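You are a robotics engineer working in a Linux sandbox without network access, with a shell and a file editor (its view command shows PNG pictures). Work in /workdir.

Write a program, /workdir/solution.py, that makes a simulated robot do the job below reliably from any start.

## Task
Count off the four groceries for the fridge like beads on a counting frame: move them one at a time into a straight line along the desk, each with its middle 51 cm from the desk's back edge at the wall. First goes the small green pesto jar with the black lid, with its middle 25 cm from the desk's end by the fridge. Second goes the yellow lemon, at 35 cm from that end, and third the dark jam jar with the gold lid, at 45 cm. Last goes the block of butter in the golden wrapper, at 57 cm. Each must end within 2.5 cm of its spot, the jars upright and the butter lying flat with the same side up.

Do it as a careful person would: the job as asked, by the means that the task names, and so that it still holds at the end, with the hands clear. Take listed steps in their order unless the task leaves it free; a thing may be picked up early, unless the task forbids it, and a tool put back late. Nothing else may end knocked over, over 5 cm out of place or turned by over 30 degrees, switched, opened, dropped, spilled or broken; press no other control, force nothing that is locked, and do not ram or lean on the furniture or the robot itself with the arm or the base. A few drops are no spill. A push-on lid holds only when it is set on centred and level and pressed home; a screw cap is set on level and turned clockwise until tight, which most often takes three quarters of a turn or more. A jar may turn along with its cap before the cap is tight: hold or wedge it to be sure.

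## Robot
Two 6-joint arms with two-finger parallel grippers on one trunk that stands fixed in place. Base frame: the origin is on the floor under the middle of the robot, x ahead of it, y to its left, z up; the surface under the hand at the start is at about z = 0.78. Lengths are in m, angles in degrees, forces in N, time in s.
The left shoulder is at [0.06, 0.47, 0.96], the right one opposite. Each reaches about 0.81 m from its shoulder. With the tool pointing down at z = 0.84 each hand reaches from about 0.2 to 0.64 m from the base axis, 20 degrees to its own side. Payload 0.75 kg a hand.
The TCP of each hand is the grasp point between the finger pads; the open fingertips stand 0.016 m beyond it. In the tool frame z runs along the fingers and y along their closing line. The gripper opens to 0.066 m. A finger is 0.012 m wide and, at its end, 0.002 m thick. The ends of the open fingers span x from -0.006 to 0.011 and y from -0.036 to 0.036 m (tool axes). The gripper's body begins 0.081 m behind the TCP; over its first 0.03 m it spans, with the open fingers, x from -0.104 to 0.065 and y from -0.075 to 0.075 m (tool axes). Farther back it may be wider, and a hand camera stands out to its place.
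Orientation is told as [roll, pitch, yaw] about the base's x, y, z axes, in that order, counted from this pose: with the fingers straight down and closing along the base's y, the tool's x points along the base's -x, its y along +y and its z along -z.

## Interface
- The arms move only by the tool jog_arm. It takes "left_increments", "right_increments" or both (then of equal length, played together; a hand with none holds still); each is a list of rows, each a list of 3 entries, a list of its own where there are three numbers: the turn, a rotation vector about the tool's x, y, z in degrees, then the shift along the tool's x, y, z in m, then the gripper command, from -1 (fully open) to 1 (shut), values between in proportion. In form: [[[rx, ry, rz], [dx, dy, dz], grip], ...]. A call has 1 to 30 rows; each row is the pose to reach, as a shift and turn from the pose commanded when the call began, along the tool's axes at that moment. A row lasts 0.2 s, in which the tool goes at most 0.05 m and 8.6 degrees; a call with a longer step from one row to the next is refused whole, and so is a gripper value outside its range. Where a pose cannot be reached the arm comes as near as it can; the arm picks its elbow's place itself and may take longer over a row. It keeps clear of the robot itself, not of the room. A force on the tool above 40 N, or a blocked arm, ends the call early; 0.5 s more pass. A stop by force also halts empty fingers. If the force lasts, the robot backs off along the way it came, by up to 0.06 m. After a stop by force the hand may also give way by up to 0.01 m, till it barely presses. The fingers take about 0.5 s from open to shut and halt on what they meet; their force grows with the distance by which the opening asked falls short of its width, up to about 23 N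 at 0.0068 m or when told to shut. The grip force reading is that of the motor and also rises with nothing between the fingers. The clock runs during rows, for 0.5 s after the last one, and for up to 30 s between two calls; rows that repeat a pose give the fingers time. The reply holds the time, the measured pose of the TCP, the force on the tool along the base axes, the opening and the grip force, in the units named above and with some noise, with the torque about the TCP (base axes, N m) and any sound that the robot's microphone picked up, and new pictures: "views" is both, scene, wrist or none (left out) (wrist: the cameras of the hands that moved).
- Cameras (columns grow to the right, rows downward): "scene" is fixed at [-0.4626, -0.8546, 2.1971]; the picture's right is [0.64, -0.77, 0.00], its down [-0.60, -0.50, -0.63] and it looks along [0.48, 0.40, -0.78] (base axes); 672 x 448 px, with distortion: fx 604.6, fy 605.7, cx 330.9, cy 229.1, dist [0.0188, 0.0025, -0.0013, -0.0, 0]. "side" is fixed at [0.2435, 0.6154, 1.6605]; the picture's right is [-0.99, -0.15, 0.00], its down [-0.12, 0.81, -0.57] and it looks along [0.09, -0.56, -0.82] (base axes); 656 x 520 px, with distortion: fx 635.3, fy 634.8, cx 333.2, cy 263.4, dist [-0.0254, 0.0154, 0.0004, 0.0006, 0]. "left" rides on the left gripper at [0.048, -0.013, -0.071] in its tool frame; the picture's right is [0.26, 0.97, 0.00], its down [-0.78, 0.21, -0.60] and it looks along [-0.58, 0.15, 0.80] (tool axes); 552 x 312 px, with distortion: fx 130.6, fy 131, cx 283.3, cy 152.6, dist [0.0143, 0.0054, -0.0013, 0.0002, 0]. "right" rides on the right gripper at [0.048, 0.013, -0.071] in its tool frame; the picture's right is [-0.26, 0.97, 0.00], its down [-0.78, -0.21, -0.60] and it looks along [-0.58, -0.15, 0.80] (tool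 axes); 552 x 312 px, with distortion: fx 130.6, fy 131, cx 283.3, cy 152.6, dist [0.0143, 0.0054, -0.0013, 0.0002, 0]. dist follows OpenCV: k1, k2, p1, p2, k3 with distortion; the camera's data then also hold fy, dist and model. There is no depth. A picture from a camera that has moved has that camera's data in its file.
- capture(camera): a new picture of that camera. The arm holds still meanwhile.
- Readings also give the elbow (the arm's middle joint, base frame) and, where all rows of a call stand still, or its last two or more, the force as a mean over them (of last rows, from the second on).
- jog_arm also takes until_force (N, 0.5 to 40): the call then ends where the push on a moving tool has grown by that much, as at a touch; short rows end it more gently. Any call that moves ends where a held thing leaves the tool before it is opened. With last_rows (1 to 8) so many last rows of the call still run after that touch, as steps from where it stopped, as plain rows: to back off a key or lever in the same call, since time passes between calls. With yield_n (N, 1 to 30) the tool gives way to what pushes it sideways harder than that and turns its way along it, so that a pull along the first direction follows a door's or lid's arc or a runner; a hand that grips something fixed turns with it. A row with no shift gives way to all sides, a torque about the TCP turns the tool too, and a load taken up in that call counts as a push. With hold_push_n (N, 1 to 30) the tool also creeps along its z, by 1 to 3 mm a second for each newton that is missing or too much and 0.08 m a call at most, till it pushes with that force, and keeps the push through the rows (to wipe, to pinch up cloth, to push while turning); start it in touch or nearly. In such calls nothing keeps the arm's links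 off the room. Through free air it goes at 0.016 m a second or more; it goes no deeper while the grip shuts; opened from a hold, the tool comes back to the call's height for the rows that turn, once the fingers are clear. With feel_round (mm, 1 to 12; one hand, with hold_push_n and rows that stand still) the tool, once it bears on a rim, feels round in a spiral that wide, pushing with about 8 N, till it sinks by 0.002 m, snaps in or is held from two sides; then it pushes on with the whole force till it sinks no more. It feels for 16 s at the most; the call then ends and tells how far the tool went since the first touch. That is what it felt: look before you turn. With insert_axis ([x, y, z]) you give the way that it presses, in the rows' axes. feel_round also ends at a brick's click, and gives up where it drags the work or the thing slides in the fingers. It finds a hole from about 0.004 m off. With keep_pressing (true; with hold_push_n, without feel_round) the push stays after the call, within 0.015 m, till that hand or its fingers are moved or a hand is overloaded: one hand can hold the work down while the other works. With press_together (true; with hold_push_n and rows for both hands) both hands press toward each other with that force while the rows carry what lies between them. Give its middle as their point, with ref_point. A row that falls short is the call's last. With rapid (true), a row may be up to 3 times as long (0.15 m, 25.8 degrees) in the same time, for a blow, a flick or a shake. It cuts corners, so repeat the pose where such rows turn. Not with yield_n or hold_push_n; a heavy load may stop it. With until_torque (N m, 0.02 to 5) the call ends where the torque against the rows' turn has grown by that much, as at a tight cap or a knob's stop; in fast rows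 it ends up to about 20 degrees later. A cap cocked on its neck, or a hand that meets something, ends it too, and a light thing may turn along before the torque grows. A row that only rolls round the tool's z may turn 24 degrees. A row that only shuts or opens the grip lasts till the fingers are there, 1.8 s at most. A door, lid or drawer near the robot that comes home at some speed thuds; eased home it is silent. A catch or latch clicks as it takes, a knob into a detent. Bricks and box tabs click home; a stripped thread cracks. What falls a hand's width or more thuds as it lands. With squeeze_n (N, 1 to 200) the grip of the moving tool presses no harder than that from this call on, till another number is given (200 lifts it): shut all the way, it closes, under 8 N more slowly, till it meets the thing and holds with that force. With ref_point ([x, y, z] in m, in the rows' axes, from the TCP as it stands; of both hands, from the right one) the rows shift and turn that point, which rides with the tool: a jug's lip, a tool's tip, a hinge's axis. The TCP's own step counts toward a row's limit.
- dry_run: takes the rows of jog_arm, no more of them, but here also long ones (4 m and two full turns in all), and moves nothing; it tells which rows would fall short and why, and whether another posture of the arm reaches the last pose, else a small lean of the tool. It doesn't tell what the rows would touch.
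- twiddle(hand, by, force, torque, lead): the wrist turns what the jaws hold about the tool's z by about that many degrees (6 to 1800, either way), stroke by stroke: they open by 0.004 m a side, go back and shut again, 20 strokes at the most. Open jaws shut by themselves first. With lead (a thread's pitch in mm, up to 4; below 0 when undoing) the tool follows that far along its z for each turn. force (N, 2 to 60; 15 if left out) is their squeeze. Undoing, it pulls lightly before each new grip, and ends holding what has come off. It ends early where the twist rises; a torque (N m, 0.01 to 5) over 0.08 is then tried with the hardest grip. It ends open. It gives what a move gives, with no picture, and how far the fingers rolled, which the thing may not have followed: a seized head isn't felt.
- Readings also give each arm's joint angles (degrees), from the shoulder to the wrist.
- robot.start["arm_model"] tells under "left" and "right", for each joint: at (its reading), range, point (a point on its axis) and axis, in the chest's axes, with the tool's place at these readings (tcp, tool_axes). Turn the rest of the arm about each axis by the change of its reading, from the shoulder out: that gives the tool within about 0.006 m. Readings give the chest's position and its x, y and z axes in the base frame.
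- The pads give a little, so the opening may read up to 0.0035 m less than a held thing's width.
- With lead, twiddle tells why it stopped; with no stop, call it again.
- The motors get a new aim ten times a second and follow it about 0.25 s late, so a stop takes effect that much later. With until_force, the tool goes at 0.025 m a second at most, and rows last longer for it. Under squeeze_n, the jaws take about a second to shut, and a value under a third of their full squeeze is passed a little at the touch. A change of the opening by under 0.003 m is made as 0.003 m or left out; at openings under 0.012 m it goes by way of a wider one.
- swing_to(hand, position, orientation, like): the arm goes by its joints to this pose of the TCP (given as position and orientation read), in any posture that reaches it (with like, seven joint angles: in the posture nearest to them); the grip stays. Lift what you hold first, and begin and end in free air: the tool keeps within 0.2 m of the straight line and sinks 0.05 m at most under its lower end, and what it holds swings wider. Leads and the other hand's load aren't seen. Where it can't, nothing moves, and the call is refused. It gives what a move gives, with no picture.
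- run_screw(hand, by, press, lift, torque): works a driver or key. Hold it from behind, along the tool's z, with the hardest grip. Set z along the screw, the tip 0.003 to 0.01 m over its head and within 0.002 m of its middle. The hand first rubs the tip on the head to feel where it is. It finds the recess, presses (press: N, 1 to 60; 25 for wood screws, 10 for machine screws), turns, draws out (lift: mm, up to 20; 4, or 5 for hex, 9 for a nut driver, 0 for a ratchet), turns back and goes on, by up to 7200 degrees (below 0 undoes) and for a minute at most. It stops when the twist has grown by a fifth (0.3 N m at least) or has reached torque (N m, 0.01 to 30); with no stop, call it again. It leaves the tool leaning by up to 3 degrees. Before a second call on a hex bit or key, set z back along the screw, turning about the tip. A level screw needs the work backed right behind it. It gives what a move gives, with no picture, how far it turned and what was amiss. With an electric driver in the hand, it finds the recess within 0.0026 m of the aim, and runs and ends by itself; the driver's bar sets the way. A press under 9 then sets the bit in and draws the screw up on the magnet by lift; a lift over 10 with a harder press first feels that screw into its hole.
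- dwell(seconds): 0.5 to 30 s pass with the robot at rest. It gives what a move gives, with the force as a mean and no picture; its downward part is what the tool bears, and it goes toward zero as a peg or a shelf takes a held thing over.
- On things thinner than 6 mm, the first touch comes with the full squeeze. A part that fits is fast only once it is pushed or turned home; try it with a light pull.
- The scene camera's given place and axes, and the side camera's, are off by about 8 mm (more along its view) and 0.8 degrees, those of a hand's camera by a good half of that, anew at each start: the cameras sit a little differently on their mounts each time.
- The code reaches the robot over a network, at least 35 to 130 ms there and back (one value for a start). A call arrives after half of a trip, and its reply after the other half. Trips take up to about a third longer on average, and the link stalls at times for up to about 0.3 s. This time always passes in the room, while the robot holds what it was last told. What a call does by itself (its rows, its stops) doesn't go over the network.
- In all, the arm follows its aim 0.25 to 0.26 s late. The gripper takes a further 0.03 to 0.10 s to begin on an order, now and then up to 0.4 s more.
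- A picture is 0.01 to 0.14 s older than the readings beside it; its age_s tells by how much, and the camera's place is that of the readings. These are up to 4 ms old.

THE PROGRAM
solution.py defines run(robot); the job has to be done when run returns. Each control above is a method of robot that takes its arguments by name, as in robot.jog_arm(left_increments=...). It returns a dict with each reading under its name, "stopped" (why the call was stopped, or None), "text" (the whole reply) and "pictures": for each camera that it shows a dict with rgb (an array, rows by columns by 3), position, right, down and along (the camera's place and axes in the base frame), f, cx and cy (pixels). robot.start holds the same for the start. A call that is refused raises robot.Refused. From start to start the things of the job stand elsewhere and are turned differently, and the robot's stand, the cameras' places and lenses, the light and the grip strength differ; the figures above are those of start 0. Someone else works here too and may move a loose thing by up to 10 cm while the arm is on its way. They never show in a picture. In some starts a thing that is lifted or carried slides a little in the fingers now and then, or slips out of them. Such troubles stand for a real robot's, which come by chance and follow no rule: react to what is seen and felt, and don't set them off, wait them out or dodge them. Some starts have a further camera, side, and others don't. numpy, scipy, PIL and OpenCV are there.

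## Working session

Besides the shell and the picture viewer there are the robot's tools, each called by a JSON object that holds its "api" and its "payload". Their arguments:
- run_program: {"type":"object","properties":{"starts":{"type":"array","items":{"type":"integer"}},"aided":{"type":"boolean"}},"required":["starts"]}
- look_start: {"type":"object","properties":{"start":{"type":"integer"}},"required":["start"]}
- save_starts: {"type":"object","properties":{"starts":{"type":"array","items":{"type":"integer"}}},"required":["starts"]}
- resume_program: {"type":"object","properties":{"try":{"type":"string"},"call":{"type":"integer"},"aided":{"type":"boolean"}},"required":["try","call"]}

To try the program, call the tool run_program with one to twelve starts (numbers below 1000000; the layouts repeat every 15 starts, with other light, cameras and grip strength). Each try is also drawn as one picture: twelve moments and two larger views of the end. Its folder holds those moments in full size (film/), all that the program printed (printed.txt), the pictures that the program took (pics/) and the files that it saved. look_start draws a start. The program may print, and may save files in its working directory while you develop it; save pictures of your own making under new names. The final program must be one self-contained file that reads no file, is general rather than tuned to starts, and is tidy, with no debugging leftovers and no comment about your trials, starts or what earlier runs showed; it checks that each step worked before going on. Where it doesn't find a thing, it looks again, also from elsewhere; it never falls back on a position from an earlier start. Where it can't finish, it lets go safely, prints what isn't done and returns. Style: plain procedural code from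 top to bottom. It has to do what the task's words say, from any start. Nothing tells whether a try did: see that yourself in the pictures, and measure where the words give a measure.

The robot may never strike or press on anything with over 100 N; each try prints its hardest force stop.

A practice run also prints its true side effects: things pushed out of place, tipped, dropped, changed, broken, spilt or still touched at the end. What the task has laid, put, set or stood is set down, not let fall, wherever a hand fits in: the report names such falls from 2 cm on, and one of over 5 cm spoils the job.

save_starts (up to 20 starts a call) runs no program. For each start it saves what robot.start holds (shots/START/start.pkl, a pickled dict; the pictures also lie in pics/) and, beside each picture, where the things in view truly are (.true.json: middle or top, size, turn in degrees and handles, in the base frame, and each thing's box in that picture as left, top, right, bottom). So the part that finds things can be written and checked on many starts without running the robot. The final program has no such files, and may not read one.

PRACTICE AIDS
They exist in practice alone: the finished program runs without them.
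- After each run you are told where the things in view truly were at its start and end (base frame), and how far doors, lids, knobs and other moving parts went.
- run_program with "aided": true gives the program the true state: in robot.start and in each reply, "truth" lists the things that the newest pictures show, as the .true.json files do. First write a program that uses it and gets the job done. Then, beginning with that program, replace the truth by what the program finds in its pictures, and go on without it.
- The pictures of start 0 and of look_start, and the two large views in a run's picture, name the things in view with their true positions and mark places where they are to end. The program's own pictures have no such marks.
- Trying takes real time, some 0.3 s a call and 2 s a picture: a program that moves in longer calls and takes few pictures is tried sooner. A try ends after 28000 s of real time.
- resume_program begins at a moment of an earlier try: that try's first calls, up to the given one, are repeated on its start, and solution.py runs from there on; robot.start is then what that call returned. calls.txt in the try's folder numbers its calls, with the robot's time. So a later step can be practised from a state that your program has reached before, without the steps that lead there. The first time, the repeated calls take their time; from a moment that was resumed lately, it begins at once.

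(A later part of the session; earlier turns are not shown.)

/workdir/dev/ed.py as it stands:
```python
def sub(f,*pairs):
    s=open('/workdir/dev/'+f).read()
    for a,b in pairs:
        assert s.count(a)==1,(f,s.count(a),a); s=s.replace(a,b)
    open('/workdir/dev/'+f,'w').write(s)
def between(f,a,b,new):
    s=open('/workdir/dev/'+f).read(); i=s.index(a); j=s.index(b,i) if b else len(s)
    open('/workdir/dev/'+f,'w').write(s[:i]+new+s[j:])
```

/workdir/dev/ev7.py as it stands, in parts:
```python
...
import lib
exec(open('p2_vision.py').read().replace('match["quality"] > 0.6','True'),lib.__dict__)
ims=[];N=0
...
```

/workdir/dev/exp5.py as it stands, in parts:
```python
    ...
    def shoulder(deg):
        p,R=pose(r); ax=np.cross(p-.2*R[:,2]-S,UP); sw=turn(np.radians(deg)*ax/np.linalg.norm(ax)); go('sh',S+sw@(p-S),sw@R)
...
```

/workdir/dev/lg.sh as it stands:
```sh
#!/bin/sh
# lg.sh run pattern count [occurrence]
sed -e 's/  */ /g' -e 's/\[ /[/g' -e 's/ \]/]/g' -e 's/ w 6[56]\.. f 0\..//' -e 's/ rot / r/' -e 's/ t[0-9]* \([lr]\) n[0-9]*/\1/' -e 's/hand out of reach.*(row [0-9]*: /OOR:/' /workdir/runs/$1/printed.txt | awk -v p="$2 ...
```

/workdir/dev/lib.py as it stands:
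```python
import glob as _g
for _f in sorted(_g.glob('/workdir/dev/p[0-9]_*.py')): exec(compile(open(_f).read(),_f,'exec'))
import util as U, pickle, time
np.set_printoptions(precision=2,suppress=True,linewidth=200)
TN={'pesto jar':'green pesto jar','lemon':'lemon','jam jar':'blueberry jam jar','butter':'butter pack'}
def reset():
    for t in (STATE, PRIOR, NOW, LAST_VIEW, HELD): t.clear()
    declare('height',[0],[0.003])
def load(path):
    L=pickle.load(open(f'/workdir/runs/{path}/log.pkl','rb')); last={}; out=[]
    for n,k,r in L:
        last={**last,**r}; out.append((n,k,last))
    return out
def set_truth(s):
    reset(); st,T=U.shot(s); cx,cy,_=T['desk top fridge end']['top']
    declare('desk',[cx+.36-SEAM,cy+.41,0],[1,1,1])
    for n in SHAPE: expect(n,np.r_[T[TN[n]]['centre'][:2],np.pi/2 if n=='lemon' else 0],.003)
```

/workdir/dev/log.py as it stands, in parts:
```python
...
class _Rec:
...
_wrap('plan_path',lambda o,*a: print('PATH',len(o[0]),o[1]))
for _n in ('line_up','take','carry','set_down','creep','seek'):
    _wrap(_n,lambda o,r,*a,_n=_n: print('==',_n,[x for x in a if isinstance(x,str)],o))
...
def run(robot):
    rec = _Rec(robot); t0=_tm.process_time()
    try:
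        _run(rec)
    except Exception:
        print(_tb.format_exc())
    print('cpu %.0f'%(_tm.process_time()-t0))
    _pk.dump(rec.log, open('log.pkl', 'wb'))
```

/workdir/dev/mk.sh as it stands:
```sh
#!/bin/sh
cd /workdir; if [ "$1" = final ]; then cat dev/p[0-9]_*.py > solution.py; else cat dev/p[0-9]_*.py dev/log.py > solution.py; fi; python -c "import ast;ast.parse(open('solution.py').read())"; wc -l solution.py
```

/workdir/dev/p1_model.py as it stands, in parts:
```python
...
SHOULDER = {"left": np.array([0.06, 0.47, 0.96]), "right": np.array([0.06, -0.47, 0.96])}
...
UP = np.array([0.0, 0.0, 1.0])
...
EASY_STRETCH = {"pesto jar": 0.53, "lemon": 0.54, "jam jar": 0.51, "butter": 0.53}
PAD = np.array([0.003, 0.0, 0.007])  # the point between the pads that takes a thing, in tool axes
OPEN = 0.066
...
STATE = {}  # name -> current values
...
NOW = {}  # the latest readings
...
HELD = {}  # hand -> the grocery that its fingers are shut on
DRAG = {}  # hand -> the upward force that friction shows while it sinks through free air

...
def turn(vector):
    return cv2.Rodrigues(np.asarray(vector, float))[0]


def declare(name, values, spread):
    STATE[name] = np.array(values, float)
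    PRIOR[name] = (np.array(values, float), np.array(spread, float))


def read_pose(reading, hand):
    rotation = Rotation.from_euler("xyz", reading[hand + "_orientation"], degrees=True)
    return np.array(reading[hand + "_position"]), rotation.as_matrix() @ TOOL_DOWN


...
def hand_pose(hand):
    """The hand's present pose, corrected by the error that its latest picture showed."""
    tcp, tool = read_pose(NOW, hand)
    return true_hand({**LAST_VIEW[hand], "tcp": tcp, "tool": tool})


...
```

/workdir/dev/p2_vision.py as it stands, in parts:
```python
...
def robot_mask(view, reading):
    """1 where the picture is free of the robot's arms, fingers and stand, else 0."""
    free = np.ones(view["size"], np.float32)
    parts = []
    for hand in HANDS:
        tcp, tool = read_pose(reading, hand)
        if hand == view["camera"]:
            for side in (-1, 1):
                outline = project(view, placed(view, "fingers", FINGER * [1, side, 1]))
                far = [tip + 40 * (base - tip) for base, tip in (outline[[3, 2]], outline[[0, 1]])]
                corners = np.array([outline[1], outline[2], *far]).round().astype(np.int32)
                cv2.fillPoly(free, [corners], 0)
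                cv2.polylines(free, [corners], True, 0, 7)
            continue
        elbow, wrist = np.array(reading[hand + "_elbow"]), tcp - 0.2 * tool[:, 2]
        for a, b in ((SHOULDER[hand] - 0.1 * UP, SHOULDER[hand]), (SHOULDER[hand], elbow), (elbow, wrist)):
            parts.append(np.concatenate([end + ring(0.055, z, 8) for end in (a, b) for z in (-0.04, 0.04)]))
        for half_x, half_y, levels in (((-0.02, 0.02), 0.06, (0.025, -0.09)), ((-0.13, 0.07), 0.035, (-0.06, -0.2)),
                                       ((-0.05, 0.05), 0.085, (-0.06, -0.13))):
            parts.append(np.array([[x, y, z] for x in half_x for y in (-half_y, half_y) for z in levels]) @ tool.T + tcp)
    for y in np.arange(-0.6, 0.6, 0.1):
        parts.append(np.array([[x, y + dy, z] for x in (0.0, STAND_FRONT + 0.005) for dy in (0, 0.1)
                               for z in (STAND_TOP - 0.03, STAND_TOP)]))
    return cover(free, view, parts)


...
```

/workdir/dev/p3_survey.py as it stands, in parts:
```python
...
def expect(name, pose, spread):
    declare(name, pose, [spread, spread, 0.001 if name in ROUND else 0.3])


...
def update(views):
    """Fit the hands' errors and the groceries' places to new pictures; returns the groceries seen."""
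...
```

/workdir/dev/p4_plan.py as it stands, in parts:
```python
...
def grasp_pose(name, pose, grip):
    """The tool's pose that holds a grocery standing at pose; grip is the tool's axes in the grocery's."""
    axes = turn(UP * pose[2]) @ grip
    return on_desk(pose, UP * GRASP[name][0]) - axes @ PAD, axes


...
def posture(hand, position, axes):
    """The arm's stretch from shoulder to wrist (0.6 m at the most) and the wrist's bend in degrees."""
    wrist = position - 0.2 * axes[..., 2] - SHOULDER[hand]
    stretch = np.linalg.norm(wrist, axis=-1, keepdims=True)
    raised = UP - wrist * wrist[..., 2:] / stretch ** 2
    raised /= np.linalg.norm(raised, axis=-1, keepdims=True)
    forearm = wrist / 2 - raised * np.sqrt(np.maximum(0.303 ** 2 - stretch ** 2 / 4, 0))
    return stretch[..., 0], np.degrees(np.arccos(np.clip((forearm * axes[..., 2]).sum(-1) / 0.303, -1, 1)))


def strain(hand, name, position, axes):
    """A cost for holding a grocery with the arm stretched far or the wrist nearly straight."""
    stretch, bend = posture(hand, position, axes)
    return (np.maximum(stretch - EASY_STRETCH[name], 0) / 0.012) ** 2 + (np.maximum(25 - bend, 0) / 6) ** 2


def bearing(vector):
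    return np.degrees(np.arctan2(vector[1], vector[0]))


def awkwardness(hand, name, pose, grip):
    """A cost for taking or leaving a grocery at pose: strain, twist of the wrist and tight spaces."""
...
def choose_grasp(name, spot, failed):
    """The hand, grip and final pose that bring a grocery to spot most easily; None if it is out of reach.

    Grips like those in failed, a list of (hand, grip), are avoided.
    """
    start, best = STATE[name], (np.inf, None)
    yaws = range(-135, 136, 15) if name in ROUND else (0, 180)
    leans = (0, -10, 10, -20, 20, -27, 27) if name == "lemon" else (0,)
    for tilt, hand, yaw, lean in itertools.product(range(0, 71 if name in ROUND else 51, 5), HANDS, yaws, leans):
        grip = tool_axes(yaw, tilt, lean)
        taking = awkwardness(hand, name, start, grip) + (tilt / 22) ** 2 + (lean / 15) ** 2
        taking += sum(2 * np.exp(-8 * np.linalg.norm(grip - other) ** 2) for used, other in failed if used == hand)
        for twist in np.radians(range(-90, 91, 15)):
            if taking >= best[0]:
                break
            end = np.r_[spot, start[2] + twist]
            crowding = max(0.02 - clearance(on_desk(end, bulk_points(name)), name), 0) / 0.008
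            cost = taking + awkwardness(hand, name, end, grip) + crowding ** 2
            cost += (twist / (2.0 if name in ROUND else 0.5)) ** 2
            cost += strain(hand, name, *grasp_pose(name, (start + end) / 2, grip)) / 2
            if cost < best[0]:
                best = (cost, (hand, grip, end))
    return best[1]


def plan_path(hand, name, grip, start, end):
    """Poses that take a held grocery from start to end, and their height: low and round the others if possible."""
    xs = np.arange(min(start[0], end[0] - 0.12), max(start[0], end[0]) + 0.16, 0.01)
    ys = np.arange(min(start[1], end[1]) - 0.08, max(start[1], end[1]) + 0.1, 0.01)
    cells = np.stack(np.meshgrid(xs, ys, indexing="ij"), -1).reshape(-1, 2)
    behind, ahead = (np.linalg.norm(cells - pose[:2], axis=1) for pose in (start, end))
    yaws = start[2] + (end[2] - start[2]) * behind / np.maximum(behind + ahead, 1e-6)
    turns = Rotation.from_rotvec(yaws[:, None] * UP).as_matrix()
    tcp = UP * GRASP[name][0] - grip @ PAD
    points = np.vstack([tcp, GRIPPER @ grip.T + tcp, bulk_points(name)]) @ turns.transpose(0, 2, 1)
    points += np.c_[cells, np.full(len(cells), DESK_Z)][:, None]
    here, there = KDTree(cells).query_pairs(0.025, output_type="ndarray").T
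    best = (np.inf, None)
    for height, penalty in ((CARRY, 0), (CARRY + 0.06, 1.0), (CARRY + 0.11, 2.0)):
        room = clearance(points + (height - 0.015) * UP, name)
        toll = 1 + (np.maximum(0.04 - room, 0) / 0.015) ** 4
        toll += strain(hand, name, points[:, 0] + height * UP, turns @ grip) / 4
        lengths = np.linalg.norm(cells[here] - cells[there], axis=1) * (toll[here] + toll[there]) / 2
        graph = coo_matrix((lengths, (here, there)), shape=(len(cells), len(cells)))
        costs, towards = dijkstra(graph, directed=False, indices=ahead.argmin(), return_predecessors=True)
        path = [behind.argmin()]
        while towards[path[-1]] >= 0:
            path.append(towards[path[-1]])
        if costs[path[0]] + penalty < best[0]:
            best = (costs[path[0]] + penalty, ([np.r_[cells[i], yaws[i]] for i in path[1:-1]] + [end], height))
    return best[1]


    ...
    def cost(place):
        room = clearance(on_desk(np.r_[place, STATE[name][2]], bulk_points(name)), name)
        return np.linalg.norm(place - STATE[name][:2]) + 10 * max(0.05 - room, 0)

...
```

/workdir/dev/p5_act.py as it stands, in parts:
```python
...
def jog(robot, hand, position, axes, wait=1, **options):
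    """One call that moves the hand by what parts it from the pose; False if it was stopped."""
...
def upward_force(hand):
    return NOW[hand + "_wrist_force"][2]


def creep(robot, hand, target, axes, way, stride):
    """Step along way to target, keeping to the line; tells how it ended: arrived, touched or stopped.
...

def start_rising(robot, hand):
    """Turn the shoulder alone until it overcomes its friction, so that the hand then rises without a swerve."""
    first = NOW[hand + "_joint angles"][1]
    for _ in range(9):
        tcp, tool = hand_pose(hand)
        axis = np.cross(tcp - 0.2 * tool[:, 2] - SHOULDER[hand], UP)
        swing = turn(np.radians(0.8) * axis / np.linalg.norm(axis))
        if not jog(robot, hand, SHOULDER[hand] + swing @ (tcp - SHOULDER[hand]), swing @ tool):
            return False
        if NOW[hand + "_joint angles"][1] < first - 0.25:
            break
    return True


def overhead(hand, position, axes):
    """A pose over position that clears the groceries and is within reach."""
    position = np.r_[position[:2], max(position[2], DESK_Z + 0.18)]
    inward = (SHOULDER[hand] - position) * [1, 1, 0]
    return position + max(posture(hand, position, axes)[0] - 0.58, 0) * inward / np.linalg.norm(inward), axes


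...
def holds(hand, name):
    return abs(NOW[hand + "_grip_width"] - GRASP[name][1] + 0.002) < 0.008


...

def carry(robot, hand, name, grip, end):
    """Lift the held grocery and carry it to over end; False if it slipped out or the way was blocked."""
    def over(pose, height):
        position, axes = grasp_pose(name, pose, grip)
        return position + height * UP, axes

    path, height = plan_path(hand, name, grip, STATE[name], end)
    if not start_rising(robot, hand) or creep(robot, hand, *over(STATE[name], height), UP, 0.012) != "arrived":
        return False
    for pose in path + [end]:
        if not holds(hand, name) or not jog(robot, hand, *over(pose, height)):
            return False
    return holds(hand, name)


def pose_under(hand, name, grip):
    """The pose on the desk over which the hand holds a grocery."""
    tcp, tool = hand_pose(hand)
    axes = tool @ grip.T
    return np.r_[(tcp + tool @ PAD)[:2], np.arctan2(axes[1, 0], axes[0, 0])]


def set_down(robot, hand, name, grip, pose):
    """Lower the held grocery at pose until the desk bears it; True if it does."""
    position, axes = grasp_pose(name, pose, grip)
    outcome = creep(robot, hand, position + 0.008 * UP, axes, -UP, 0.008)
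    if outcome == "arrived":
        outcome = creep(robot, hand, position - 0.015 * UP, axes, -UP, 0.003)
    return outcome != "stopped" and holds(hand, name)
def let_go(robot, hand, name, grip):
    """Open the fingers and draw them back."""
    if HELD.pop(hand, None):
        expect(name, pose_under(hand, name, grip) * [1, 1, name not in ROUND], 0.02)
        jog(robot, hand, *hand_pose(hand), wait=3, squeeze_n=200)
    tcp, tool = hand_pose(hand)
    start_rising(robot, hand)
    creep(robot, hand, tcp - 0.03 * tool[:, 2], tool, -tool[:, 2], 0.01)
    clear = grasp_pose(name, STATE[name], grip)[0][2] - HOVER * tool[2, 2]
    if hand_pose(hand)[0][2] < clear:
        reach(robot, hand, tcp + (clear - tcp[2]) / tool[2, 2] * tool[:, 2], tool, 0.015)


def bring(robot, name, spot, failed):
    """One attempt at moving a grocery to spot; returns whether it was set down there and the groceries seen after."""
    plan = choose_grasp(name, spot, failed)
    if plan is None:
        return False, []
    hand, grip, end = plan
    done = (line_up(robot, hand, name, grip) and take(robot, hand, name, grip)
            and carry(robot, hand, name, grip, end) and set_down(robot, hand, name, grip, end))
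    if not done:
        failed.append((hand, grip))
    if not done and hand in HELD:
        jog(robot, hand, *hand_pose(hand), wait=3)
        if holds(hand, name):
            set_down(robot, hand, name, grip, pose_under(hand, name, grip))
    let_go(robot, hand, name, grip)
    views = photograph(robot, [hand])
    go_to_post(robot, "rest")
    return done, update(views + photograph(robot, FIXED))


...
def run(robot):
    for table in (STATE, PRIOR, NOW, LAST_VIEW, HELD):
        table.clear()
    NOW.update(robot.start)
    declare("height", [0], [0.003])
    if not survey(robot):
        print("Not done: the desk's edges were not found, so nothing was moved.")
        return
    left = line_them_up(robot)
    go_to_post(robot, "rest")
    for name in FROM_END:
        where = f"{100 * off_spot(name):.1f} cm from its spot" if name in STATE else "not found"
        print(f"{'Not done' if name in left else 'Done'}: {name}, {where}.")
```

{"api": "resume_program", "payload": {"try": "008_start0", "call": 161, "aided": true}}

```text
start 0: the program ran to its end; ended at 178 s after 11 calls; force stops 1, the hardest at 40 N; side effects: jam/cap is still touched; jam/cap does not stay where it was left; jam does not stay where it was left; picture: runs/012_start0/film.png
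truly, at the start (base frame, m): green pesto jar middle [0.305, 0.05, 0.823], turned -168.0 degrees; desk top fridge end top [0.54, -0.04, 0.78], turned -90.0 degrees; lemon middle [0.286, -0.086, 0.808]; blueberry jam jar middle [0.595, -0.063, 0.831], turned -30.0 degrees; butter pack middle [0.292, -0.403, 0.8], turned 0.0 degrees; lid middle [0.305, 0.05, 0.863], turned -168.0 degrees; lid middle [0.595, -0.063, 0.879], turned -30.0 degrees; blue rag middle [0.593, -0.571, 0.804], its own corners [[0.584, -0.534, 0.783], [0.534, -0.636, 0.783], [0.665, -0.615, 0.786], [0.567, -0.462, 0.783]], 31% lying open
truly, at the end (base frame, m): green pesto jar middle [0.39, 0.119, 0.823], turned -151.0 degrees; desk top fridge end top [0.54, -0.04, 0.78], turned -90.0 degrees; lemon middle [0.391, 0.023, 0.808]; blueberry jam jar middle [0.609, -0.053, 0.859], turned -30.0 degrees; butter pack middle [0.292, -0.403, 0.8], turned 0.0 degrees; lid middle [0.606, -0.055, 0.907], turned -30.0 degrees; lid middle [0.39, 0.119, 0.863], turned -151.0 degrees; wide desk drawer middle [0.402, -0.026, 0.67], slid to 0.0 (shut 0.0, open 0.34)
truly, parts that move: wide desk drawer slides from 0 (shut) to 340 (open) mm: 0 at the start, 0 to 0 on the way, 0 at the end
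both r 673 in 673 z 889.8 [ -9.8 -10.4  -3. ] [ 42.7  71.2 -20.6  17.6] w 59.2 [597. -62. 835.] 0 
both r 674 in 674 z 891.8 [-12.   -9.8  -6.4] [ 42.7  70.8 -19.   17.8] w 59.2 [597. -60. 837.] 0 
both r 675 in 675 z 893.6 [-7.8 -7.9 -7.6] [ 42.7  70.7 -20.6  17.7] w 59.2 [599. -61. 838.] 1 
both r 677 in 676 z 897.0 [ -5.8  -4.7 -11.6] [ 42.7  70.3 -19.1  17.4] w 59.2 [600. -58. 841.] 1 
both r 677 in 677 z 898.3 [  7.7   6.7 -11.5] [ 42.6  70.2 -20.4  17.4] w 59.2 [602. -58. 843.] 1 
both r 679 in 678 z 900.8 [  3.1   1.3 -15.7] [ 42.6  69.9 -20.1  17.6] w 59.2 [602. -57. 845.] 2 
both r 679 in 679 z 902.9 [  9.6   8.1 -17.4] [ 42.5  69.8 -21.2  17.6] w 59.2 [604. -58. 847.] 2 
both r 680 in 680 z 904.4 [ 10.4   8.6 -19.8] [ 42.5  69.7 -20.5  17.5] w 59.2 [604. -56. 849.] 2 
both r 682 in 682 z 908.9 [ 11.9   9.5 -22.9] [ 42.4  69.1 -20.2  17.6] w 59.2 [606. -54. 853.] 3 
both r 683 in 682 z 910.2 [ 17.7  14.9 -23.5] [ 42.4  69.1 -20.   17.4] w 59.2 [606. -54. 854.] 3 
both r 685 in 684 z 913.7 [ 1.9  2.1 -0.2] [ 42.4  68.6 -21.   17.3] w 59.2 [609. -53. 859.] 3 stopped in row 2 (right hand): the force on the tool passed
```

```bash
cd /workdir/dev; cat ed.py; cat pl1.py; cat > e1.py <<'E'
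from ed import *
sub('p1_model.py',
('PAD = np.array([0.003', '''# The greatest leverage at which the shoulder is trusted to raise the arm with each grocery.
LIFTABLE = {"pesto jar": 0.57, "lemon": 0.62, "jam jar": 0.52, "butter": 0.57}
WRIST = 0.2  # from the wrist's joint to the TCP
PAD = np.array([0.003'''),
('DRAG = {}', 'LIMIT = {}  # grocery -> LIFTABLE, or less once the shoulder has failed to raise it\nDRAG = {}'))
sub('p2_vision.py',('tcp - 0.2 * tool[:, 2]','tcp - WRIST * tool[:, 2]'))
sub('p4_plan.py',
('position - 0.2 * axes[..., 2] - SHOULDER[hand]','position - WRIST * axes[..., 2] - SHOULDER[hand]'),
('''def bearing(vector):
    return np.degrees(np.arctan2(vector[1], vector[0]))
''','''def leverage(hand, position, axes):
    """How far out from the shoulder the weight of the hand and its load acts."""
    wrist = (position - WRIST * axes[..., 2] - SHOULDER[hand]) * [1, 1, 0]
    distance = np.linalg.norm(wrist, axis=-1)
    return distance + 0.4 * WRIST * (axes[..., 2] * wrist).sum(-1) / distance


def overload(hand, name, position, axes):
    """A cost for holding a grocery farther out than the shoulder can raise it."""
    return (np.maximum(leverage(hand, position, axes) - LIMIT[name], 0) / 0.012) ** 2


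def bearing(vector):
    return np.degrees(np.arctan2(vector[1], vector[0]))


def swing_in(hand, name, pose, grip):
    """Poses, from pose on, by which turning the hand about the wrist brings a far grocery toward the shoulder."""
    poses, heading, limit = [pose], bearing(pose[:2] - SHOULDER[hand][:2]), LIMIT[name]
    while True:
        position, axes = grasp_pose(name, poses[-1], grip)
        wrist = (position - WRIST * axes[:, 2] - SHOULDER[hand]) * [1, 1, 0]
        offset = (bearing(axes[:, 2]) - bearing(wrist) + 180) % 360 - 180
        if leverage(hand, position, axes) < limit or abs(offset) > 75 or axes[2, 2] < -0.9:
            return poses
        step, limit = np.copysign(np.radians(10), offset), LIMIT[name] - 0.015
        load = wrist + turn(step * UP) @ (np.r_[poses[-1][:2] - SHOULDER[hand][:2], 0] - wrist)
        back = np.radians(heading - bearing(load))
        poses.append(np.r_[(SHOULDER[hand] + turn(back * UP) @ load)[:2], poses[-1][2] + step + back])
'''),
('''        for twist in np.radians(range(-90, 91, 15)):
            if taking >= best[0]:
                break
            end = np.r_[spot, start[2] + twist]
''','''        if taking >= best[0]:
            continue
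        swing = swing_in(hand, name, start, grip)
        taking += overload(hand, name, *grasp_pose(name, swing[-1], grip))
        if len(swing) > 1:
            taking += 2 + max(awkwardness(hand, name, pose, grip) for pose in swing[1:]) / 2
        for twist in np.radians(range(-90, 91, 15)):
            if taking >= best[0]:
                break
            end = np.r_[spot, swing[-1][2] + twist]
'''),
('''            cost += strain(hand, name, *grasp_pose(name, (start + end) / 2, grip)) / 2
''','''            cost += strain(hand, name, *grasp_pose(name, (swing[-1] + end) / 2, grip)) / 2
            cost += overload(hand, name, *grasp_pose(name, end, grip))
'''),
('''        toll += strain(hand, name, points[:, 0] + height * UP, turns @ grip) / 4
''','''        toll += sum(cost(hand, name, points[:, 0] + height * UP, turns @ grip) for cost in (strain, overload)) / 4
'''))
between('p5_act.py','def start_rising','def overhead','''def start_rising(robot, hand, steps=9):
    """Turn the shoulder alone until it overcomes its friction, so that the hand then rises without a swerve.

    True if the shoulder has begun to move.
    """
    first = NOW[hand + "_joint angles"][1]
    for _ in range(steps):
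        tcp, tool = hand_pose(hand)
        axis = np.cross(tcp - WRIST * tool[:, 2] - SHOULDER[hand], UP)
        swing = turn(np.radians(0.8) * axis / np.linalg.norm(axis))
        if not jog(robot, hand, SHOULDER[hand] + swing @ (tcp - SHOULDER[hand]), swing @ tool):
            return False
        if NOW[hand + "_joint angles"][1] < first - 0.3:
            return True
        if upward_force(hand) < -18:
            return False
    return False


def by_elbow(hand, position, axes):
    """The pose, shifted toward or away from the shoulder so that the hand gets there with the shoulder at rest."""
    tcp, tool = hand_pose(hand)
    read_tcp, read_tool = read_pose(NOW, hand)
    wrist = read_tcp - WRIST * read_tool[:, 2] - SHOULDER[hand]
    elbow = NOW[hand + "_elbow"] - SHOULDER[hand]
    goal = wrist + position - tcp - WRIST * (axes[:, 2] - tool[:, 2])
    distance = np.hypot(*elbow[:2]) + np.sqrt(np.sum((wrist - elbow) ** 2) - (goal[2] - elbow[2]) ** 2)
    return position + goal * [1, 1, 0] * (distance / np.hypot(*goal[:2]) - 1), axes


''')
between('p5_act.py','def carry','def pose_under','''def carry(robot, hand, name, grip, end):
    """Lift the held grocery and carry it to over end; False if it slipped out or could not be got there."""
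    def over(pose, height):
        position, axes = grasp_pose(name, pose, grip)
        return position + height * UP, axes

    pose = STATE[name]
    swing = swing_in(hand, name, pose, grip)
    if len(swing) > 1:
        start_rising(robot, hand, 3)
        for place, height in [(pose, 0.012)] + [(place, 0.024) for place in swing]:
            if not holds(hand, name) or not jog(robot, hand, *by_elbow(hand, *over(place, height))):
                return False
        pose = pose_under(hand, name, grip, swing[-1][2])
    if not start_rising(robot, hand):
        if holds(hand, name):
            LIMIT[name] = min(LIMIT[name], leverage(hand, *hand_pose(hand)) - 0.02)
        return False
    path, height = plan_path(hand, name, grip, pose, end)
    if creep(robot, hand, *over(pose, height), UP, 0.012) != "arrived":
        return False
    for pose in path + [end]:
        if not holds(hand, name) or not jog(robot, hand, *over(pose, height)):
            return False
    return holds(hand, name)


''')
sub('p5_act.py',
('''def pose_under(hand, name, grip):
    """The pose on the desk over which the hand holds a grocery."""
    tcp, tool = hand_pose(hand)
    axes = tool @ grip.T
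    return np.r_[(tcp + tool @ PAD)[:2], np.arctan2(axes[1, 0], axes[0, 0])]''','''def pose_under(hand, grip):
    """The pose on the desk over which the hand holds a grocery."""
    tcp, tool = hand_pose(hand)
    axes = tool @ grip.T
    return np.r_[(tcp + tool @ PAD)[:2], np.arctan2(axes[1, 0], axes[0, 0])]'''),
('pose_under(hand, name, grip, swing[-1][2])','np.r_[pose_under(hand, grip)[:2], swing[-1][2]]'),
('expect(name, pose_under(hand, name, grip)','expect(name, pose_under(hand, grip)'),
('grip, pose_under(hand, name, grip))','grip, pose_under(hand, grip))'),
('''    NOW.update(robot.start)
''','''    NOW.update(robot.start)
    LIMIT.update(LIFTABLE)
'''))
sub('lib.py',("    declare('height'","    LIMIT.update(LIFTABLE); declare('height'"))
sub('log.py',("'creep','seek')","'creep','seek','start_rising')"))
E
python e1.py; sed -i 's/^def reset/def reset/' lib.py; python pl1.py | cut -c1-220
```

```text
def sub(f,*pairs):
    s=open('/workdir/dev/'+f).read()
    for a,b in pairs:
        assert s.count(a)==1,(f,s.count(a),a); s=s.replace(a,b)
    open('/workdir/dev/'+f,'w').write(s)
def between(f,a,b,new):
    s=open('/workdir/dev/'+f).read(); i=s.index(a); j=s.index(b,i) if b else len(s)
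    open('/workdir/dev/'+f,'w').write(s[:i]+new+s[j:])
from lib import *
for s in range(15):
    set_truth(s); out=[]; t0=time.time()
    for n in FROM_END:
        h,g,e=choose_grasp(n,spot_of(n),[]); st=STATE[n].copy()
        path,H=plan_path(h,n,g,st,e)
        rooms=[]
        for p,z in [(st,0),(e,0)]:
            P,R=grasp_pose(n,p,g); rooms.append(clearance(GRIPPER@R.T+P,n))
        po=np.array([posture(h,grasp_pose(n,p,g)[0]+H*UP,grasp_pose(n,p,g)[1]) for p in [st]+path])
        rp=min(clearance(np.r_[GRIPPER@grasp_pose(n,p,g)[1].T+grasp_pose(n,p,g)[0],on_desk(p,bulk_points(n))]+(H-.015)*UP,n) for p in path)
        L=np.linalg.norm(np.diff(np.array([st]+path)[:,:2],axis=0),axis=1).sum()/np.linalg.norm(st[:2]-e[:2])
        a=Rotation.from_matrix(turn(UP*st[2])@g@TOOL_DOWN).as_euler('ZXY',degrees=True).round()
        out.append('%s %s y%d l%d t%d tw%d r%d,%d,%d H%d L%.1f s%d b%d'%(n[:3],h[0],a[0],a[1],-a[2],round(np.degrees(e[2]-st[2])),rooms[0]*1e3,rooms[1]*1e3,rp*1e3,H*100,L,po[:,0].max()*1e3,po[:,1].min()))
        STATE[n]=e*[1,1,n not in ROUND]
    print(s,' | '.join(out),'%.1fs'%(time.time()-t0))
0 pes l y-60 l0 t0 tw15 r67,145,75 H3 L1.0 s510 b72 | lem r y90 l0 t20 tw0 r46,56,24 H3 L1.0 s540 b36 | jam r y60 l0 t60 tw10 r124,54,19 H3 L1.0 s515 b27 | but r y0 l0 t15 tw30 r34,18,30 H3 L1.0 s383 b26 0.8s
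1 pes l y-60 l0 t0 tw15 r84,161,100 H3 L1.0 s490 b68 | lem r y90 l27 t20 tw-45 r3,39,13 H3 L1.1 s552 b49 | jam r y30 l0 t20 tw15 r109,44,24 H3 L1.0 s503 b48 | but r y0 l0 t25 tw15 r61,19,27 H3 L1.0 s392 b29 1.0s
2 pes r y30 l0 t35 tw15 r42,106,57 H3 L1.0 s530 b25 | lem r y90 l20 t15 tw-15 r13,56,24 H3 L1.1 s539 b53 | jam r y30 l0 t5 tw15 r160,41,20 H3 L1.0 s507 b66 | but r y0 l0 t10 tw30 r22,13,25 H3 L1.0 s371 b34 1.1s
3 pes l y-60 l0 t0 tw15 r63,149,80 H3 L1.0 s523 b72 | lem r y90 l0 t20 tw0 r25,56,24 H3 L1.0 s540 b45 | jam r y45 l0 t35 tw15 r89,49,19 H3 L1.0 s486 b26 | but r y0 l0 t20 tw30 r102,22,35 H3 L1.0 s365 b27 0.7s
4 pes l y-60 l0 t25 tw0 r33,127,51 H3 L1.0 s528 b39 | lem r y90 l27 t10 tw-30 r2,32,12 H3 L1.1 s540 b62 | jam r y30 l0 t0 tw15 r121,41,22 H3 L1.0 s501 b72 | but r y0 l0 t10 tw30 r22,13,25 H3 L1.0 s371 b31 1.0s
5 pes l y-60 l0 t5 tw15 r84,128,103 H3 L1.0 s516 b65 | lem r y90 l0 t35 tw-45 r29,16,16 H3 L1.2 s548 b16 | jam r y45 l0 t30 tw0 r97,45,24 H3 L1.0 s498 b36 | but r y0 l0 t20 tw30 r112,22,35 H3 L1.0 s435 b27 1.1s
6 pes l y-60 l0 t0 tw15 r61,161,70 H3 L1.0 s507 b68 | lem r y90 l20 t30 tw-30 r22,45,28 H3 L1.0 s539 b41 | jam r y45 l0 t20 tw0 r164,43,21 H3 L1.0 s503 b48 | but r y0 l0 t10 tw30 r22,13,25 H3 L1.0 s434 b33 1.1s
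7 pes l y-60 l0 t5 tw0 r101,140,127 H3 L1.0 s522 b65 | lem r y90 l-10 t0 tw0 r32,26,24 H3 L1.0 s538 b47 | jam r y30 l0 t0 tw15 r108,41,19 H3 L1.0 s501 b70 | but r y0 l0 t15 tw30 r61,18,30 H3 L1.0 s353 b28 0.6s
8 pes l y-60 l0 t0 tw15 r48,97,44 H3 L1.0 s510 b72 | lem r y90 l0 t20 tw0 r83,56,24 H3 L1.0 s540 b42 | jam r y45 l0 t45 tw34 r146,59,20 H3 L1.0 s511 b27 | but r y0 l0 t15 tw30 r132,18,30 H3 L1.0 s383 b31 0.8s
9 pes l y-60 l0 t15 tw15 r47,127,46 H3 L1.0 s524 b50 | lem r y90 l-10 t15 tw-30 r55,35,28 H3 L1.0 s544 b32 | jam r y45 l0 t25 tw0 r73,43,21 H3 L1.1 s502 b40 | but r y0 l0 t15 tw30 r43,18,30 H3 L1.0 s383 b32 1.0s
10 pes l y-75 l0 t45 tw0 r89,166,90 H3 L1.0 s521 b30 | lem r y90 l0 t25 tw-15 r19,55,25 H3 L1.0 s547 b43 | jam r y15 l0 t45 tw0 r116,35,19 H3 L1.0 s472 b21 | but r y0 l0 t15 tw30 r117,18,30 H3 L1.0 s421 b32 1.5s
11 pes r y15 l0 t45 tw30 r45,118,70 H3 L1.0 s525 b25 | lem r y90 l0 t15 tw-15 r32,47,25 H3 L1.0 s542 b51 | jam r y15 l0 t25 tw15 r110,41,20 H3 L1.0 s509 b41 | but r y0 l0 t15 tw30 r133,18,30 H3 L1.0 s394 b31 1.1s
12 pes l y-45 l0 t0 tw0 r115,135,135 H3 L1.0 s506 b67 | lem l y-90 l10 t10 tw45 r46,19,23 H3 L1.0 s527 b53 | jam r y45 l0 t30 tw0 r107,49,24 H3 L1.0 s498 b32 | but r y0 l0 t25 tw15 r83,19,27 H3 L1.0 s425 b25 1.2s
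13 pes l y-45 l0 t20 tw0 r76,169,88 H3 L1.0 s535 b43 | lem r y90 l20 t30 tw-45 r21,38,20 H3 L1.0 s554 b39 | jam r y45 l0 t50 tw33 r173,60,24 H3 L1.0 s514 b22 | but r y0 l0 t15 tw30 r26,18,30 H3 L1.0 s452 b38 0.9s
14 pes l y-60 l0 t0 tw15 r56,161,69 H3 L1.0 s491 b67 | lem r y90 l0 t30 tw-15 r32,54,25 H3 L1.0 s540 b28 | jam r y45 l0 t20 tw0 r168,42,19 H3 L1.0 s503 b50 | but r y0 l0 t10 tw30 r18,13,25 H3 L1.0 s434 b34 1.1s
```

```bash
cd /workdir; python - <<'E'
import sys; sys.path.insert(0,'dev')
from ed import *
sub('log.py',("    print('cpu %.0f'%(_tm.process_time()-t0))\n","    print('cpu %.0f'%(_tm.process_time()-t0))\n    open('full.txt','w').write(_buf.getvalue()); _sys.stdout=_out\n    for l in _buf.getvalue().split('\\n'):\n        if l.startswith(('Done','Not done','Traceback','cpu')) or 'Error' in l or ('== ' in l and ('False' in l or 'stopped' in l)) or 'stopped in' in l: print(l[:60]+'..'+l[l.find('stopped in'):][:90] if 'stopped in' in l else l[:150])\n"),
("    rec = _Rec(robot); t0","    import io, sys as _sys\n    _buf=io.StringIO(); _out=_sys.stdout; _sys.stdout=_buf\n    rec = _Rec(robot); t0"))
E
sed -i 's#/printed.txt#/full.txt#' dev/lg.sh; dev/mk.sh
```

```text
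1121 solution.py
```

{"api": "run_program", "payload": {"starts": [0,8,13,10], "aided": true}}

```text
start 0: the program ran to its end; ended at 286 s after 283 calls; force stops 0; side effects: none; picture: runs/013_start0/film.png
truly, at the start (base frame, m): green pesto jar middle [0.305, 0.05, 0.823], turned -168.0 degrees; desk top fridge end top [0.54, -0.04, 0.78], turned -90.0 degrees; lemon middle [0.286, -0.086, 0.808]; blueberry jam jar middle [0.595, -0.063, 0.831], turned -30.0 degrees; butter pack middle [0.292, -0.403, 0.8], turned 0.0 degrees; lid middle [0.305, 0.05, 0.863], turned -168.0 degrees; lid middle [0.595, -0.063, 0.879], turned -30.0 degrees; blue rag middle [0.593, -0.571, 0.804], its own corners [[0.584, -0.534, 0.783], [0.534, -0.636, 0.783], [0.665, -0.615, 0.786], [0.567, -0.462, 0.783]], 31% lying open
truly, at the end (base frame, m): green pesto jar middle [0.387, 0.119, 0.823], turned -152.0 degrees; desk top fridge end top [0.54, -0.04, 0.78], turned -90.0 degrees; lemon middle [0.389, 0.023, 0.808]; blueberry jam jar middle [0.386, -0.077, 0.831], turned -19.0 degrees; butter pack middle [0.39, -0.196, 0.8], turned 30.0 degrees; lid middle [0.58, -0.8, 0.978], turned -82.0 degrees; lid middle [0.387, 0.119, 0.863], turned -152.0 degrees; plum drink bottle middle [0.58, -0.8, 0.881], turned -82.0 degrees; top desk drawer middle [0.406, -0.619, 0.672], slid to 0.0 (shut 0.0, open 0.34); short glass middle [0.53, -0.91, 0.816], turned -65.0 degrees; blue rag middle [0.593, -0.571, 0.804], its own corners [[0.584, -0.534, 0.783], [0.534, -0.636, 0.783], [0.665, -0.615, 0.786], [0.567, -0.462, 0.783]], 31% lying open
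truly, parts that move: top desk drawer slides from 0 (shut) to 340 (open) mm: 0 at the start, 0 to 0 on the way, 0 at the end; wide desk drawer slides from 0 (shut) to 340 (open) mm: 0 at the start, 0 to 0 on the way, 0 at the end; middle desk drawer slides from 0 (shut) to 340 (open) mm: 0 at the start, 0 to 0 on the way, 0 at the end
== start_rising ['right'] False
Done: pesto jar, 0.4 cm from its spot.
Done: lemon, 0.1 cm from its spot.
Done: jam jar, 0.2 cm from its spot.
Done: butter, 0.2 cm from its spot.
cpu 12

start 8: the program ran to its end; ended at 279 s after 270 calls; force stops 0; side effects: none; picture: runs/013_start8/film.png
truly, at the start (base frame, m): green pesto jar middle [0.324, 0.059, 0.823], turned 46.0 degrees; desk top fridge end top [0.54, -0.04, 0.78], turned -90.0 degrees; lemon middle [0.331, -0.05, 0.808]; blueberry jam jar middle [0.617, -0.156, 0.831], turned 132.0 degrees; butter pack middle [0.392, -0.345, 0.8], turned 0.0 degrees; lid middle [0.324, 0.059, 0.863], turned 46.0 degrees; lid middle [0.617, -0.156, 0.879], turned 132.0 degrees
truly, at the end (base frame, m): green pesto jar middle [0.394, 0.124, 0.823], turned 60.0 degrees; desk top fridge end top [0.54, -0.04, 0.78], turned -90.0 degrees; lemon middle [0.395, 0.028, 0.808]; blueberry jam jar middle [0.387, -0.078, 0.831], turned 168.0 degrees; butter pack middle [0.391, -0.193, 0.8], turned 32.0 degrees; lid middle [0.58, -0.8, 0.978], turned -82.0 degrees; lid middle [0.394, 0.124, 0.863], turned 60.0 degrees; plum drink bottle middle [0.58, -0.8, 0.881], turned -82.0 degrees; top desk drawer middle [0.406, -0.619, 0.672], slid to 0.0 (shut 0.0, open 0.34); short glass middle [0.53, -0.91, 0.816], turned -65.0 degrees; blue rag middle [0.593, -0.571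, 0.804], its own corners [[0.584, -0.534, 0.783], [0.534, -0.636, 0.783], [0.665, -0.615, 0.786], [0.567, -0.463, 0.783]], 31% lying open
truly, parts that move: top desk drawer slides from 0 (shut) to 340 (open) mm: 0 at the start, 0 to 0 on the way, 0 at the end
== start_rising ['right'] False
Done: pesto jar, 0.2 cm from its spot.
Done: lemon, 0.5 cm from its spot.
Done: jam jar, 0.8 cm from its spot.
Done: butter, 0.3 cm from its spot.
cpu 13

start 13: the program ran to its end; ended at 322 s after 313 calls; force stops 0; side effects: none; picture: runs/013_start13/film.png
truly, at the start (base frame, m): green pesto jar middle [0.43, 0.014, 0.823], turned 140.0 degrees; desk top fridge end top [0.59, 0.01, 0.78], turned -90.0 degrees; lemon middle [0.357, -0.122, 0.808]; blueberry jam jar middle [0.62, -0.123, 0.831], turned 64.0 degrees; butter pack middle [0.283, -0.201, 0.8], turned 0.0 degrees; lid middle [0.43, 0.014, 0.863], turned 140.0 degrees; lid middle [0.62, -0.123, 0.879], turned 64.0 degrees; wide desk drawer middle [0.452, 0.024, 0.67], slid to 0.0 (shut 0.0, open 0.34)
truly, at the end (base frame, m): green pesto jar middle [0.442, 0.175, 0.823], turned 141.0 degrees; desk top fridge end top [0.59, 0.01, 0.78], turned -90.0 degrees; lemon middle [0.443, 0.08, 0.808]; blueberry jam jar middle [0.444, -0.03, 0.831], turned 91.0 degrees; butter pack middle [0.444, -0.146, 0.8], turned 30.0 degrees; lid middle [0.442, 0.175, 0.863], turned 141.0 degrees; lid middle [0.63, -0.75, 0.978], turned -82.0 degrees; plum drink bottle middle [0.63, -0.75, 0.881], turned -82.0 degrees; short glass middle [0.58, -0.86, 0.816], turned -65.0 degrees
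truly, parts that move: wide desk drawer slides from 0 (shut) to 340 (open) mm: 0 at the start, 0 to 0 on the way, 0 at the end; top desk drawer slides from 0 (shut) to 340 (open) mm: 0 at the start, 0 to 0 on the way, 0 at the end
== line_up ['left', 'lemon'] False
== start_rising ['right'] False
Done: pesto jar, 0.3 cm from its spot.
Done: lemon, 0.9 cm from its spot.
Done: jam jar, 0.4 cm from its spot.
Done: butter, 0.3 cm from its spot.
cpu 13

start 10: the program ran to its end; ended at 304 s after 285 calls; force stops 0; side effects: none; picture: runs/013_start10/film.png
truly, at the start (base frame, m): green pesto jar middle [0.418, -0.073, 0.823], turned 92.0 degrees; desk top fridge end top [0.59, -0.04, 0.78], turned -90.0 degrees; lemon middle [0.428, -0.218, 0.808]; blueberry jam jar middle [0.606, -0.212, 0.831], turned 24.0 degrees; butter pack middle [0.376, -0.312, 0.8], turned 0.0 degrees; lid middle [0.418, -0.073, 0.863], turned 92.0 degrees; lid middle [0.606, -0.212, 0.879], turned 24.0 degrees
truly, at the end (base frame, m): green pesto jar middle [0.446, 0.125, 0.823], turned 94.0 degrees; desk top fridge end top [0.59, -0.04, 0.78], turned -90.0 degrees; lemon middle [0.44, 0.021, 0.808]; blueberry jam jar middle [0.44, -0.076, 0.831], turned 22.0 degrees; butter pack middle [0.441, -0.198, 0.8], turned 29.0 degrees; lid middle [0.446, 0.125, 0.863], turned 94.0 degrees; lid middle [0.63, -0.8, 0.978], turned -82.0 degrees; top desk drawer middle [0.456, -0.619, 0.672], slid to 0.0 (shut 0.0, open 0.34); plum drink bottle middle [0.63, -0.8, 0.881], turned -82.0 degrees
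truly, parts that move: top desk drawer slides from 0 (shut) to 340 (open) mm: 0 at the start, 0 to 0 on the way, 0 at the end; wide desk drawer slides from 0 (shut) to 340 (open) mm: 0 at the start, 0 to 0 on the way, 0 at the end
Done: pesto jar, 0.5 cm from its spot.
Done: lemon, 0.2 cm from its spot.
Done: jam jar, 0.3 cm from its spot.
Done: butter, 0.1 cm from its spot.
cpu 13
```

```bash
cd /workdir; W=150 dev/lg.sh 013_start0 "== take.*jam" 36 | sed 's/ w 5.*T\[/ T[/' ; echo; W=250 dev/lg.sh 013_start13 "PLAN lemon" 14
```

```text
== take ['right', 'jam jar'] True
 [168]r cmd [0.9 0.5 9.2] got [0.2 0.5 0.6] at [602.1 -74.2 891.2] r0.8 F [-2.9 -3.2 0.2] w 60.2 f 23.4 T[596. -63. 832.] tilt 1
 [169]r cmd [0.9 0.5 9.2] got [0. -0.1 -0.1] at [602.1 -74.3 891.1] r0.8 F [-5.7 -2. -4.7] w 60.2 f 22.9 T[596. -63. 832.] tilt 1
 [170]r cmd [0.9 0.5 9.2] got [0.3 -0.2 0.4] at [602.4 -74.5 891.5] r0.8 F [3.3 0.6 -6.9] w 60.2 f 23.6 T[596. -63. 832.] tilt 1
== start_rising ['right'] False
 [171]r cmd [5.2 3.1 11.3] got [3.7 1.6 7.6] at [606.1 -72.9 899.1] r0.8 F [-8. -4.4 -7.9] w 60.2 f 22.8 T[599. -61. 839.] tilt 0
 [172]r cmd [6.4 4.1 15.7] got [6.7 3.9 15.9] at [612.8 -69. 915.] r0.4 F [-8.9 -4.9 -6.5] w 60.2 f 22.5 T[607. -58. 855.] tilt 0
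 [173]r cmd [-11.2 -9.2 -0.2] got [-11. -6.9 1.5] at [601.8 -75.9 916.5] r7.9 F [1.8 1.8 -7.6] w 60.2 f 23.3 T[595. -66. 855.] tilt 0
 [174]r cmd [-12.8 -13.3 -1.7] got [-11.9 -12.3 -0.8] at [589.9 -88.2 915.7] r7.4 F [12.5 7.4 -8.4] w 60.2 f 23.0 T[582. -79. 854.] tilt 1
 [175]r cmd [-15.7 -13.8 -0.9] got [-15. -13.9 -3.] at [574.9 -102.1 912.7] r7.9 F [16.2 7.7 -8.6] w 60.2 f 23.0 T[567. -95. 850.] tilt 1
 [176]r cmd [-18.6 -14.7 2.1] got [-21.2 -16.2 -0.1] at [553.7 -118.3 912.6] r8.4 F [-3.9 -0.2 -10.] w 60.2 f 22.5 T[545. -112. 850.] tilt 2
 [177]r cmd [-17.6 -14.8 2.2] got [-18.1 -14.1 0.6] at [535.6 -132.4 913.2] r8.0 F [-3.1 0.1 -10.2] w 60.2 f 22.8 T[527. -128. 851.] tilt 2
 [178]r cmd [0.6 0.2 7.7] got [0.6 -0.6 0.6] at [536.2 -133. 913.8] r0.8 F [8.7 3.9 -13.6] w 60.2 f 23.4 T[528. -128. 851.] tilt 2
 [179]r cmd [0.6 0.2 7.7] got [0.7 0.3 6.3] at [536.9 -132.7 920.1] r0.8 F [10.2 3.9 -14.5] w 60.2 f 22.7 T[529. -128. 857.] tilt 2
== start_rising ['right'] True
PATH 10 0.03
 [180]r cmd [-9.2 0.3 0.7] got [-7. -0.9 3.6] at [529.9 -133.6 923.7] r1.8 F [25.4 8.3 -11.9] w 60.2 f 23.1 T[522. -128. 861.] tilt 2
 [181]r cmd [-12.4 1.1 -2.9] got [-12.1 1.7 -2.] at [517.8 -131.9 921.7] r2.1 F [24.1 6.7 -11.9] w 60.2 f 23.2 T[509. -127. 859.] tilt 2
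 [182]r cmd [-20.6 9.4 -0.9] got [-20.5 9.6 0.1] at [497.3 -122.3 921.8] r4.8 F [21. 7.1 -12.9] w 60.2 f 22.9 T[488. -116. 860.] tilt 1
 [183]r cmd [-20.5 9.8 -1.] got [-21.3 10.5 0.6] at [476. -111.8 922.4] r4.4 F [18.8 8.3 -13.5] w 60.2 f 23.0 T[467. -105. 861.] tilt 1
 [184]r cmd [-19.5 9.3 -1.6] got [-18.7 10.7 -0.9] at [457.3 -101.1 921.5] r4.7 F [18.3 9.1 -12.6] w 60.2 f 23.5 T[448. -94. 861.] tilt 1
 [185]r cmd [-21.1 -1.3 -0.7] got [-20.9 -1.7 0.8] at [436.4 -102.8 922.3] r3.8 F [17.2 8.2 -14.1] w 60.2 f 23.3 T[427. -94. 863.] tilt 0
 [186]r cmd [-10.4 0.4 -1.5] got [-9.9 0.3 -1.8] at [426.5 -102.5 920.5] r1.8 F [16.3 8.5 -13.4] w 60.2 f 23.0 T[417. -93. 862.] tilt 1
 [187]r cmd [-10.6 0.2 0.3] got [-11.2 0.7 1.6] at [415.3 -101.8 922.1] r1.9 F [16.7 8.7 -14.] w 60.2 f 23.5 T[406. -93. 863.] tilt 0
 [188]r cmd [-9.5 -0.5 -1.3] got [-9.2 -1.3 -0.6] at [406.1 -103.1 921.5] r1.5 F [15.9 8.4 -14.7] w 60.2 f 23.1 T[397. -94. 863.] tilt 0
 [189]r cmd [-10.6 15.1 -0.7] got [-10.2 15.2 -0.9] at [395.9 -87.9 920.6] r3.7 F [15.4 9.9 -14.3] w 60.2 f 22.7 T[387. -78. 863.] tilt 0
 [190]r cmd [-0.4 -0.1 0.2] got [-0.2 0.1 0.] at [395.7 -87.8 920.6] r0.4 F [14.4 9.7 -14.9] w 60.2 f 23.1 T[387. -77. 863.] tilt 1
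== carry ['right', 'jam jar'] True
 [191]r cmd [-0.1 -0.1 -8.] got [-0.4 0.6 2.1] at [395.3 -87.2 922.7] r0.5 F [6.5 6.6 -6.4] w 60.2 f 22.9 T[387. -76. 865.] tilt 2
 [192]r cmd [0.1 -0.5 -8.] got [-0.2 -0.2 -0.1] at [395.1 -87.4 922.6] r1.1 F [-1.4 -0.3 -0.2] w 60.2 f 22.8 T[387. -77. 865.] tilt 2
 [193]r cmd [0.3 -0.4 -8.] got [0.2 -1. -5.8] at [395.3 -88.4 916.8] r1.0 F [-3.5 -5.2 0.1] w 60.2 f 23.8 T[387. -78. 860.] tilt 1
 [194]r cmd [0.1 0.3 -8.] got [1.9 0.1 -7.] at [397.2 -88.3 909.8] r0.2 F [1.2 0.3 2.4] w 60.2 f 23.3 T[389. -78. 853.] tilt 1
 [195]r cmd [-1.2 0.2 -8.] got [-3. 1. -9.3] at [394.2 -87.3 900.5] r0.5 F [-4.8 -1.7 0.4] w 60.2 f 23.3 T[385. -77. 843.] tilt 1
 [196]r cmd [0.9 -0.5 -3.] got [2.1 -0.1 -2.5] at [396.3 -87.4 898.] r0.5 F [-3. -0.6 0.9] w 60.2 f 22.9 T[387. -77. 841.] tilt 1
 [197]r cmd [-0.6 -0.4 -3.] got [-0.2 0.4 -1.7] at [396.1 -87. 896.3] r0.2 F [0.5 1.4 2.9] w 60.2 f 22.8 T[387. -76. 839.] tilt 1
 [198]r cmd [-0.4 -0.7 -3.] got [-0.8 -0.7 -2.9] at [395.3 -87.7 893.4] r0.3 F [1.5 2. 3.8] w 60.2 f 23.0 T[386. -77. 837.] tilt 1

PLAN lemon ('left', array([-90.6, 27. , -25.]), array([440.8, 74.4]), 45)
 [78]l cmd [14.7 -502.7 -103.5] got [14.3 -497.2 -106.3] at [315.8 -76.4 955.3] r92.4 F [-7.3 20.4 -1.3] 
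 [79]l cmd [0.4 -5.5 -70.9] got [0. -11.4 -63.] at [315.8 -87.8 892.3] r1.5 F [1.4 -4.3 6.2] 
 LOOK ['left'] ['jam', 'lem'] [-4. 1. 0.8][-1.7 0.5 0.4] pes[443.2 176.7]e[1. 2.] lem[355.7 -119.3 -94.6]e[-1. 3.] jam[620.9 -123.5]e[1. -0.] but[281.1 -198.8 -0.3]e[-2. 2.]
 [81]l cmd [14.4 -0.4 -23.4] got [12.8 2.3 -26.9] at [328.6 -85.5 865.4] r3.5 F [-6. 10.8 3.8] 
 LOOK ['left'] ['jam', 'lem'] [-4.2 1.3 1.8][-1.6 0.6 0.4] pes[443.2 176.7]e[1. 2.] lem[355.3 -119.9 -93.7]e[-2. 2.] jam[620.3 -123.5]e[0. -1.] but[281.1 -198.8 -0.3]e[-2. 2.]
 [83]l cmd [5.1 -9.1 -6.4] got [4.2 -9.6 -8.4] at [332.8 -95.1 857.] r0.0 F [-9. 21.6 0.8] 
 LOOK ['left'] ['jam'] [-4.4 1.4 2.4][-1.7 0.8 0.4] pes[443.2 176.7]e[1. 2.] lem[355.3 -119.9 -93.7]e[-2. 2.] jam[620.2 -123.6]e[0. -1.] but[281.1 -198.8 -0.3]e[-2. 2.]
== line_up ['left', 'lemon'] False
 [85]l cmd [0.5 -1.2 8.7] got [0.9 -0.6 1.5] at [333.7 -95.7 858.5] r0.8 F [0.2 -0.9 0.5] 
 [86]l cmd [0.5 -1.2 8.7] got [-0.2 -0.2 0.] at [333.5 -95.9 858.5] r0.8 F [-0.7 1.6 -2.8] 
 [87]l cmd [0.5 -1.2 8.7] got [0.1 0.2 0.3] at [333.6 -95.7 858.8] r0.8 F [3.5 -9.4 -6.6] 
 [88]l cmd [0.5 -1.2 8.7] got [0.3 -0.6 6.1] at [333.9 -96.3 864.9] r0.8 F [3.2 -9.3 -7.2] 
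== start_rising ['left'] True
```

```bash
cd /workdir/dev; python rp.py 013_start13 82 84 2>&1 | cut -c1-400
```

```text
stopped (83, 'jog_arm')
[('jam jar', None, 60, np.int64(60), 0.93, np.float64(-0.25), True), ('lemon', None, 57, np.int64(57), 0.45, np.float64(-0.09), True)]
stopped (85, 'jog_arm')
[('jam jar', None, 60, np.int64(60), 0.95, np.float64(-0.31), True)]
```

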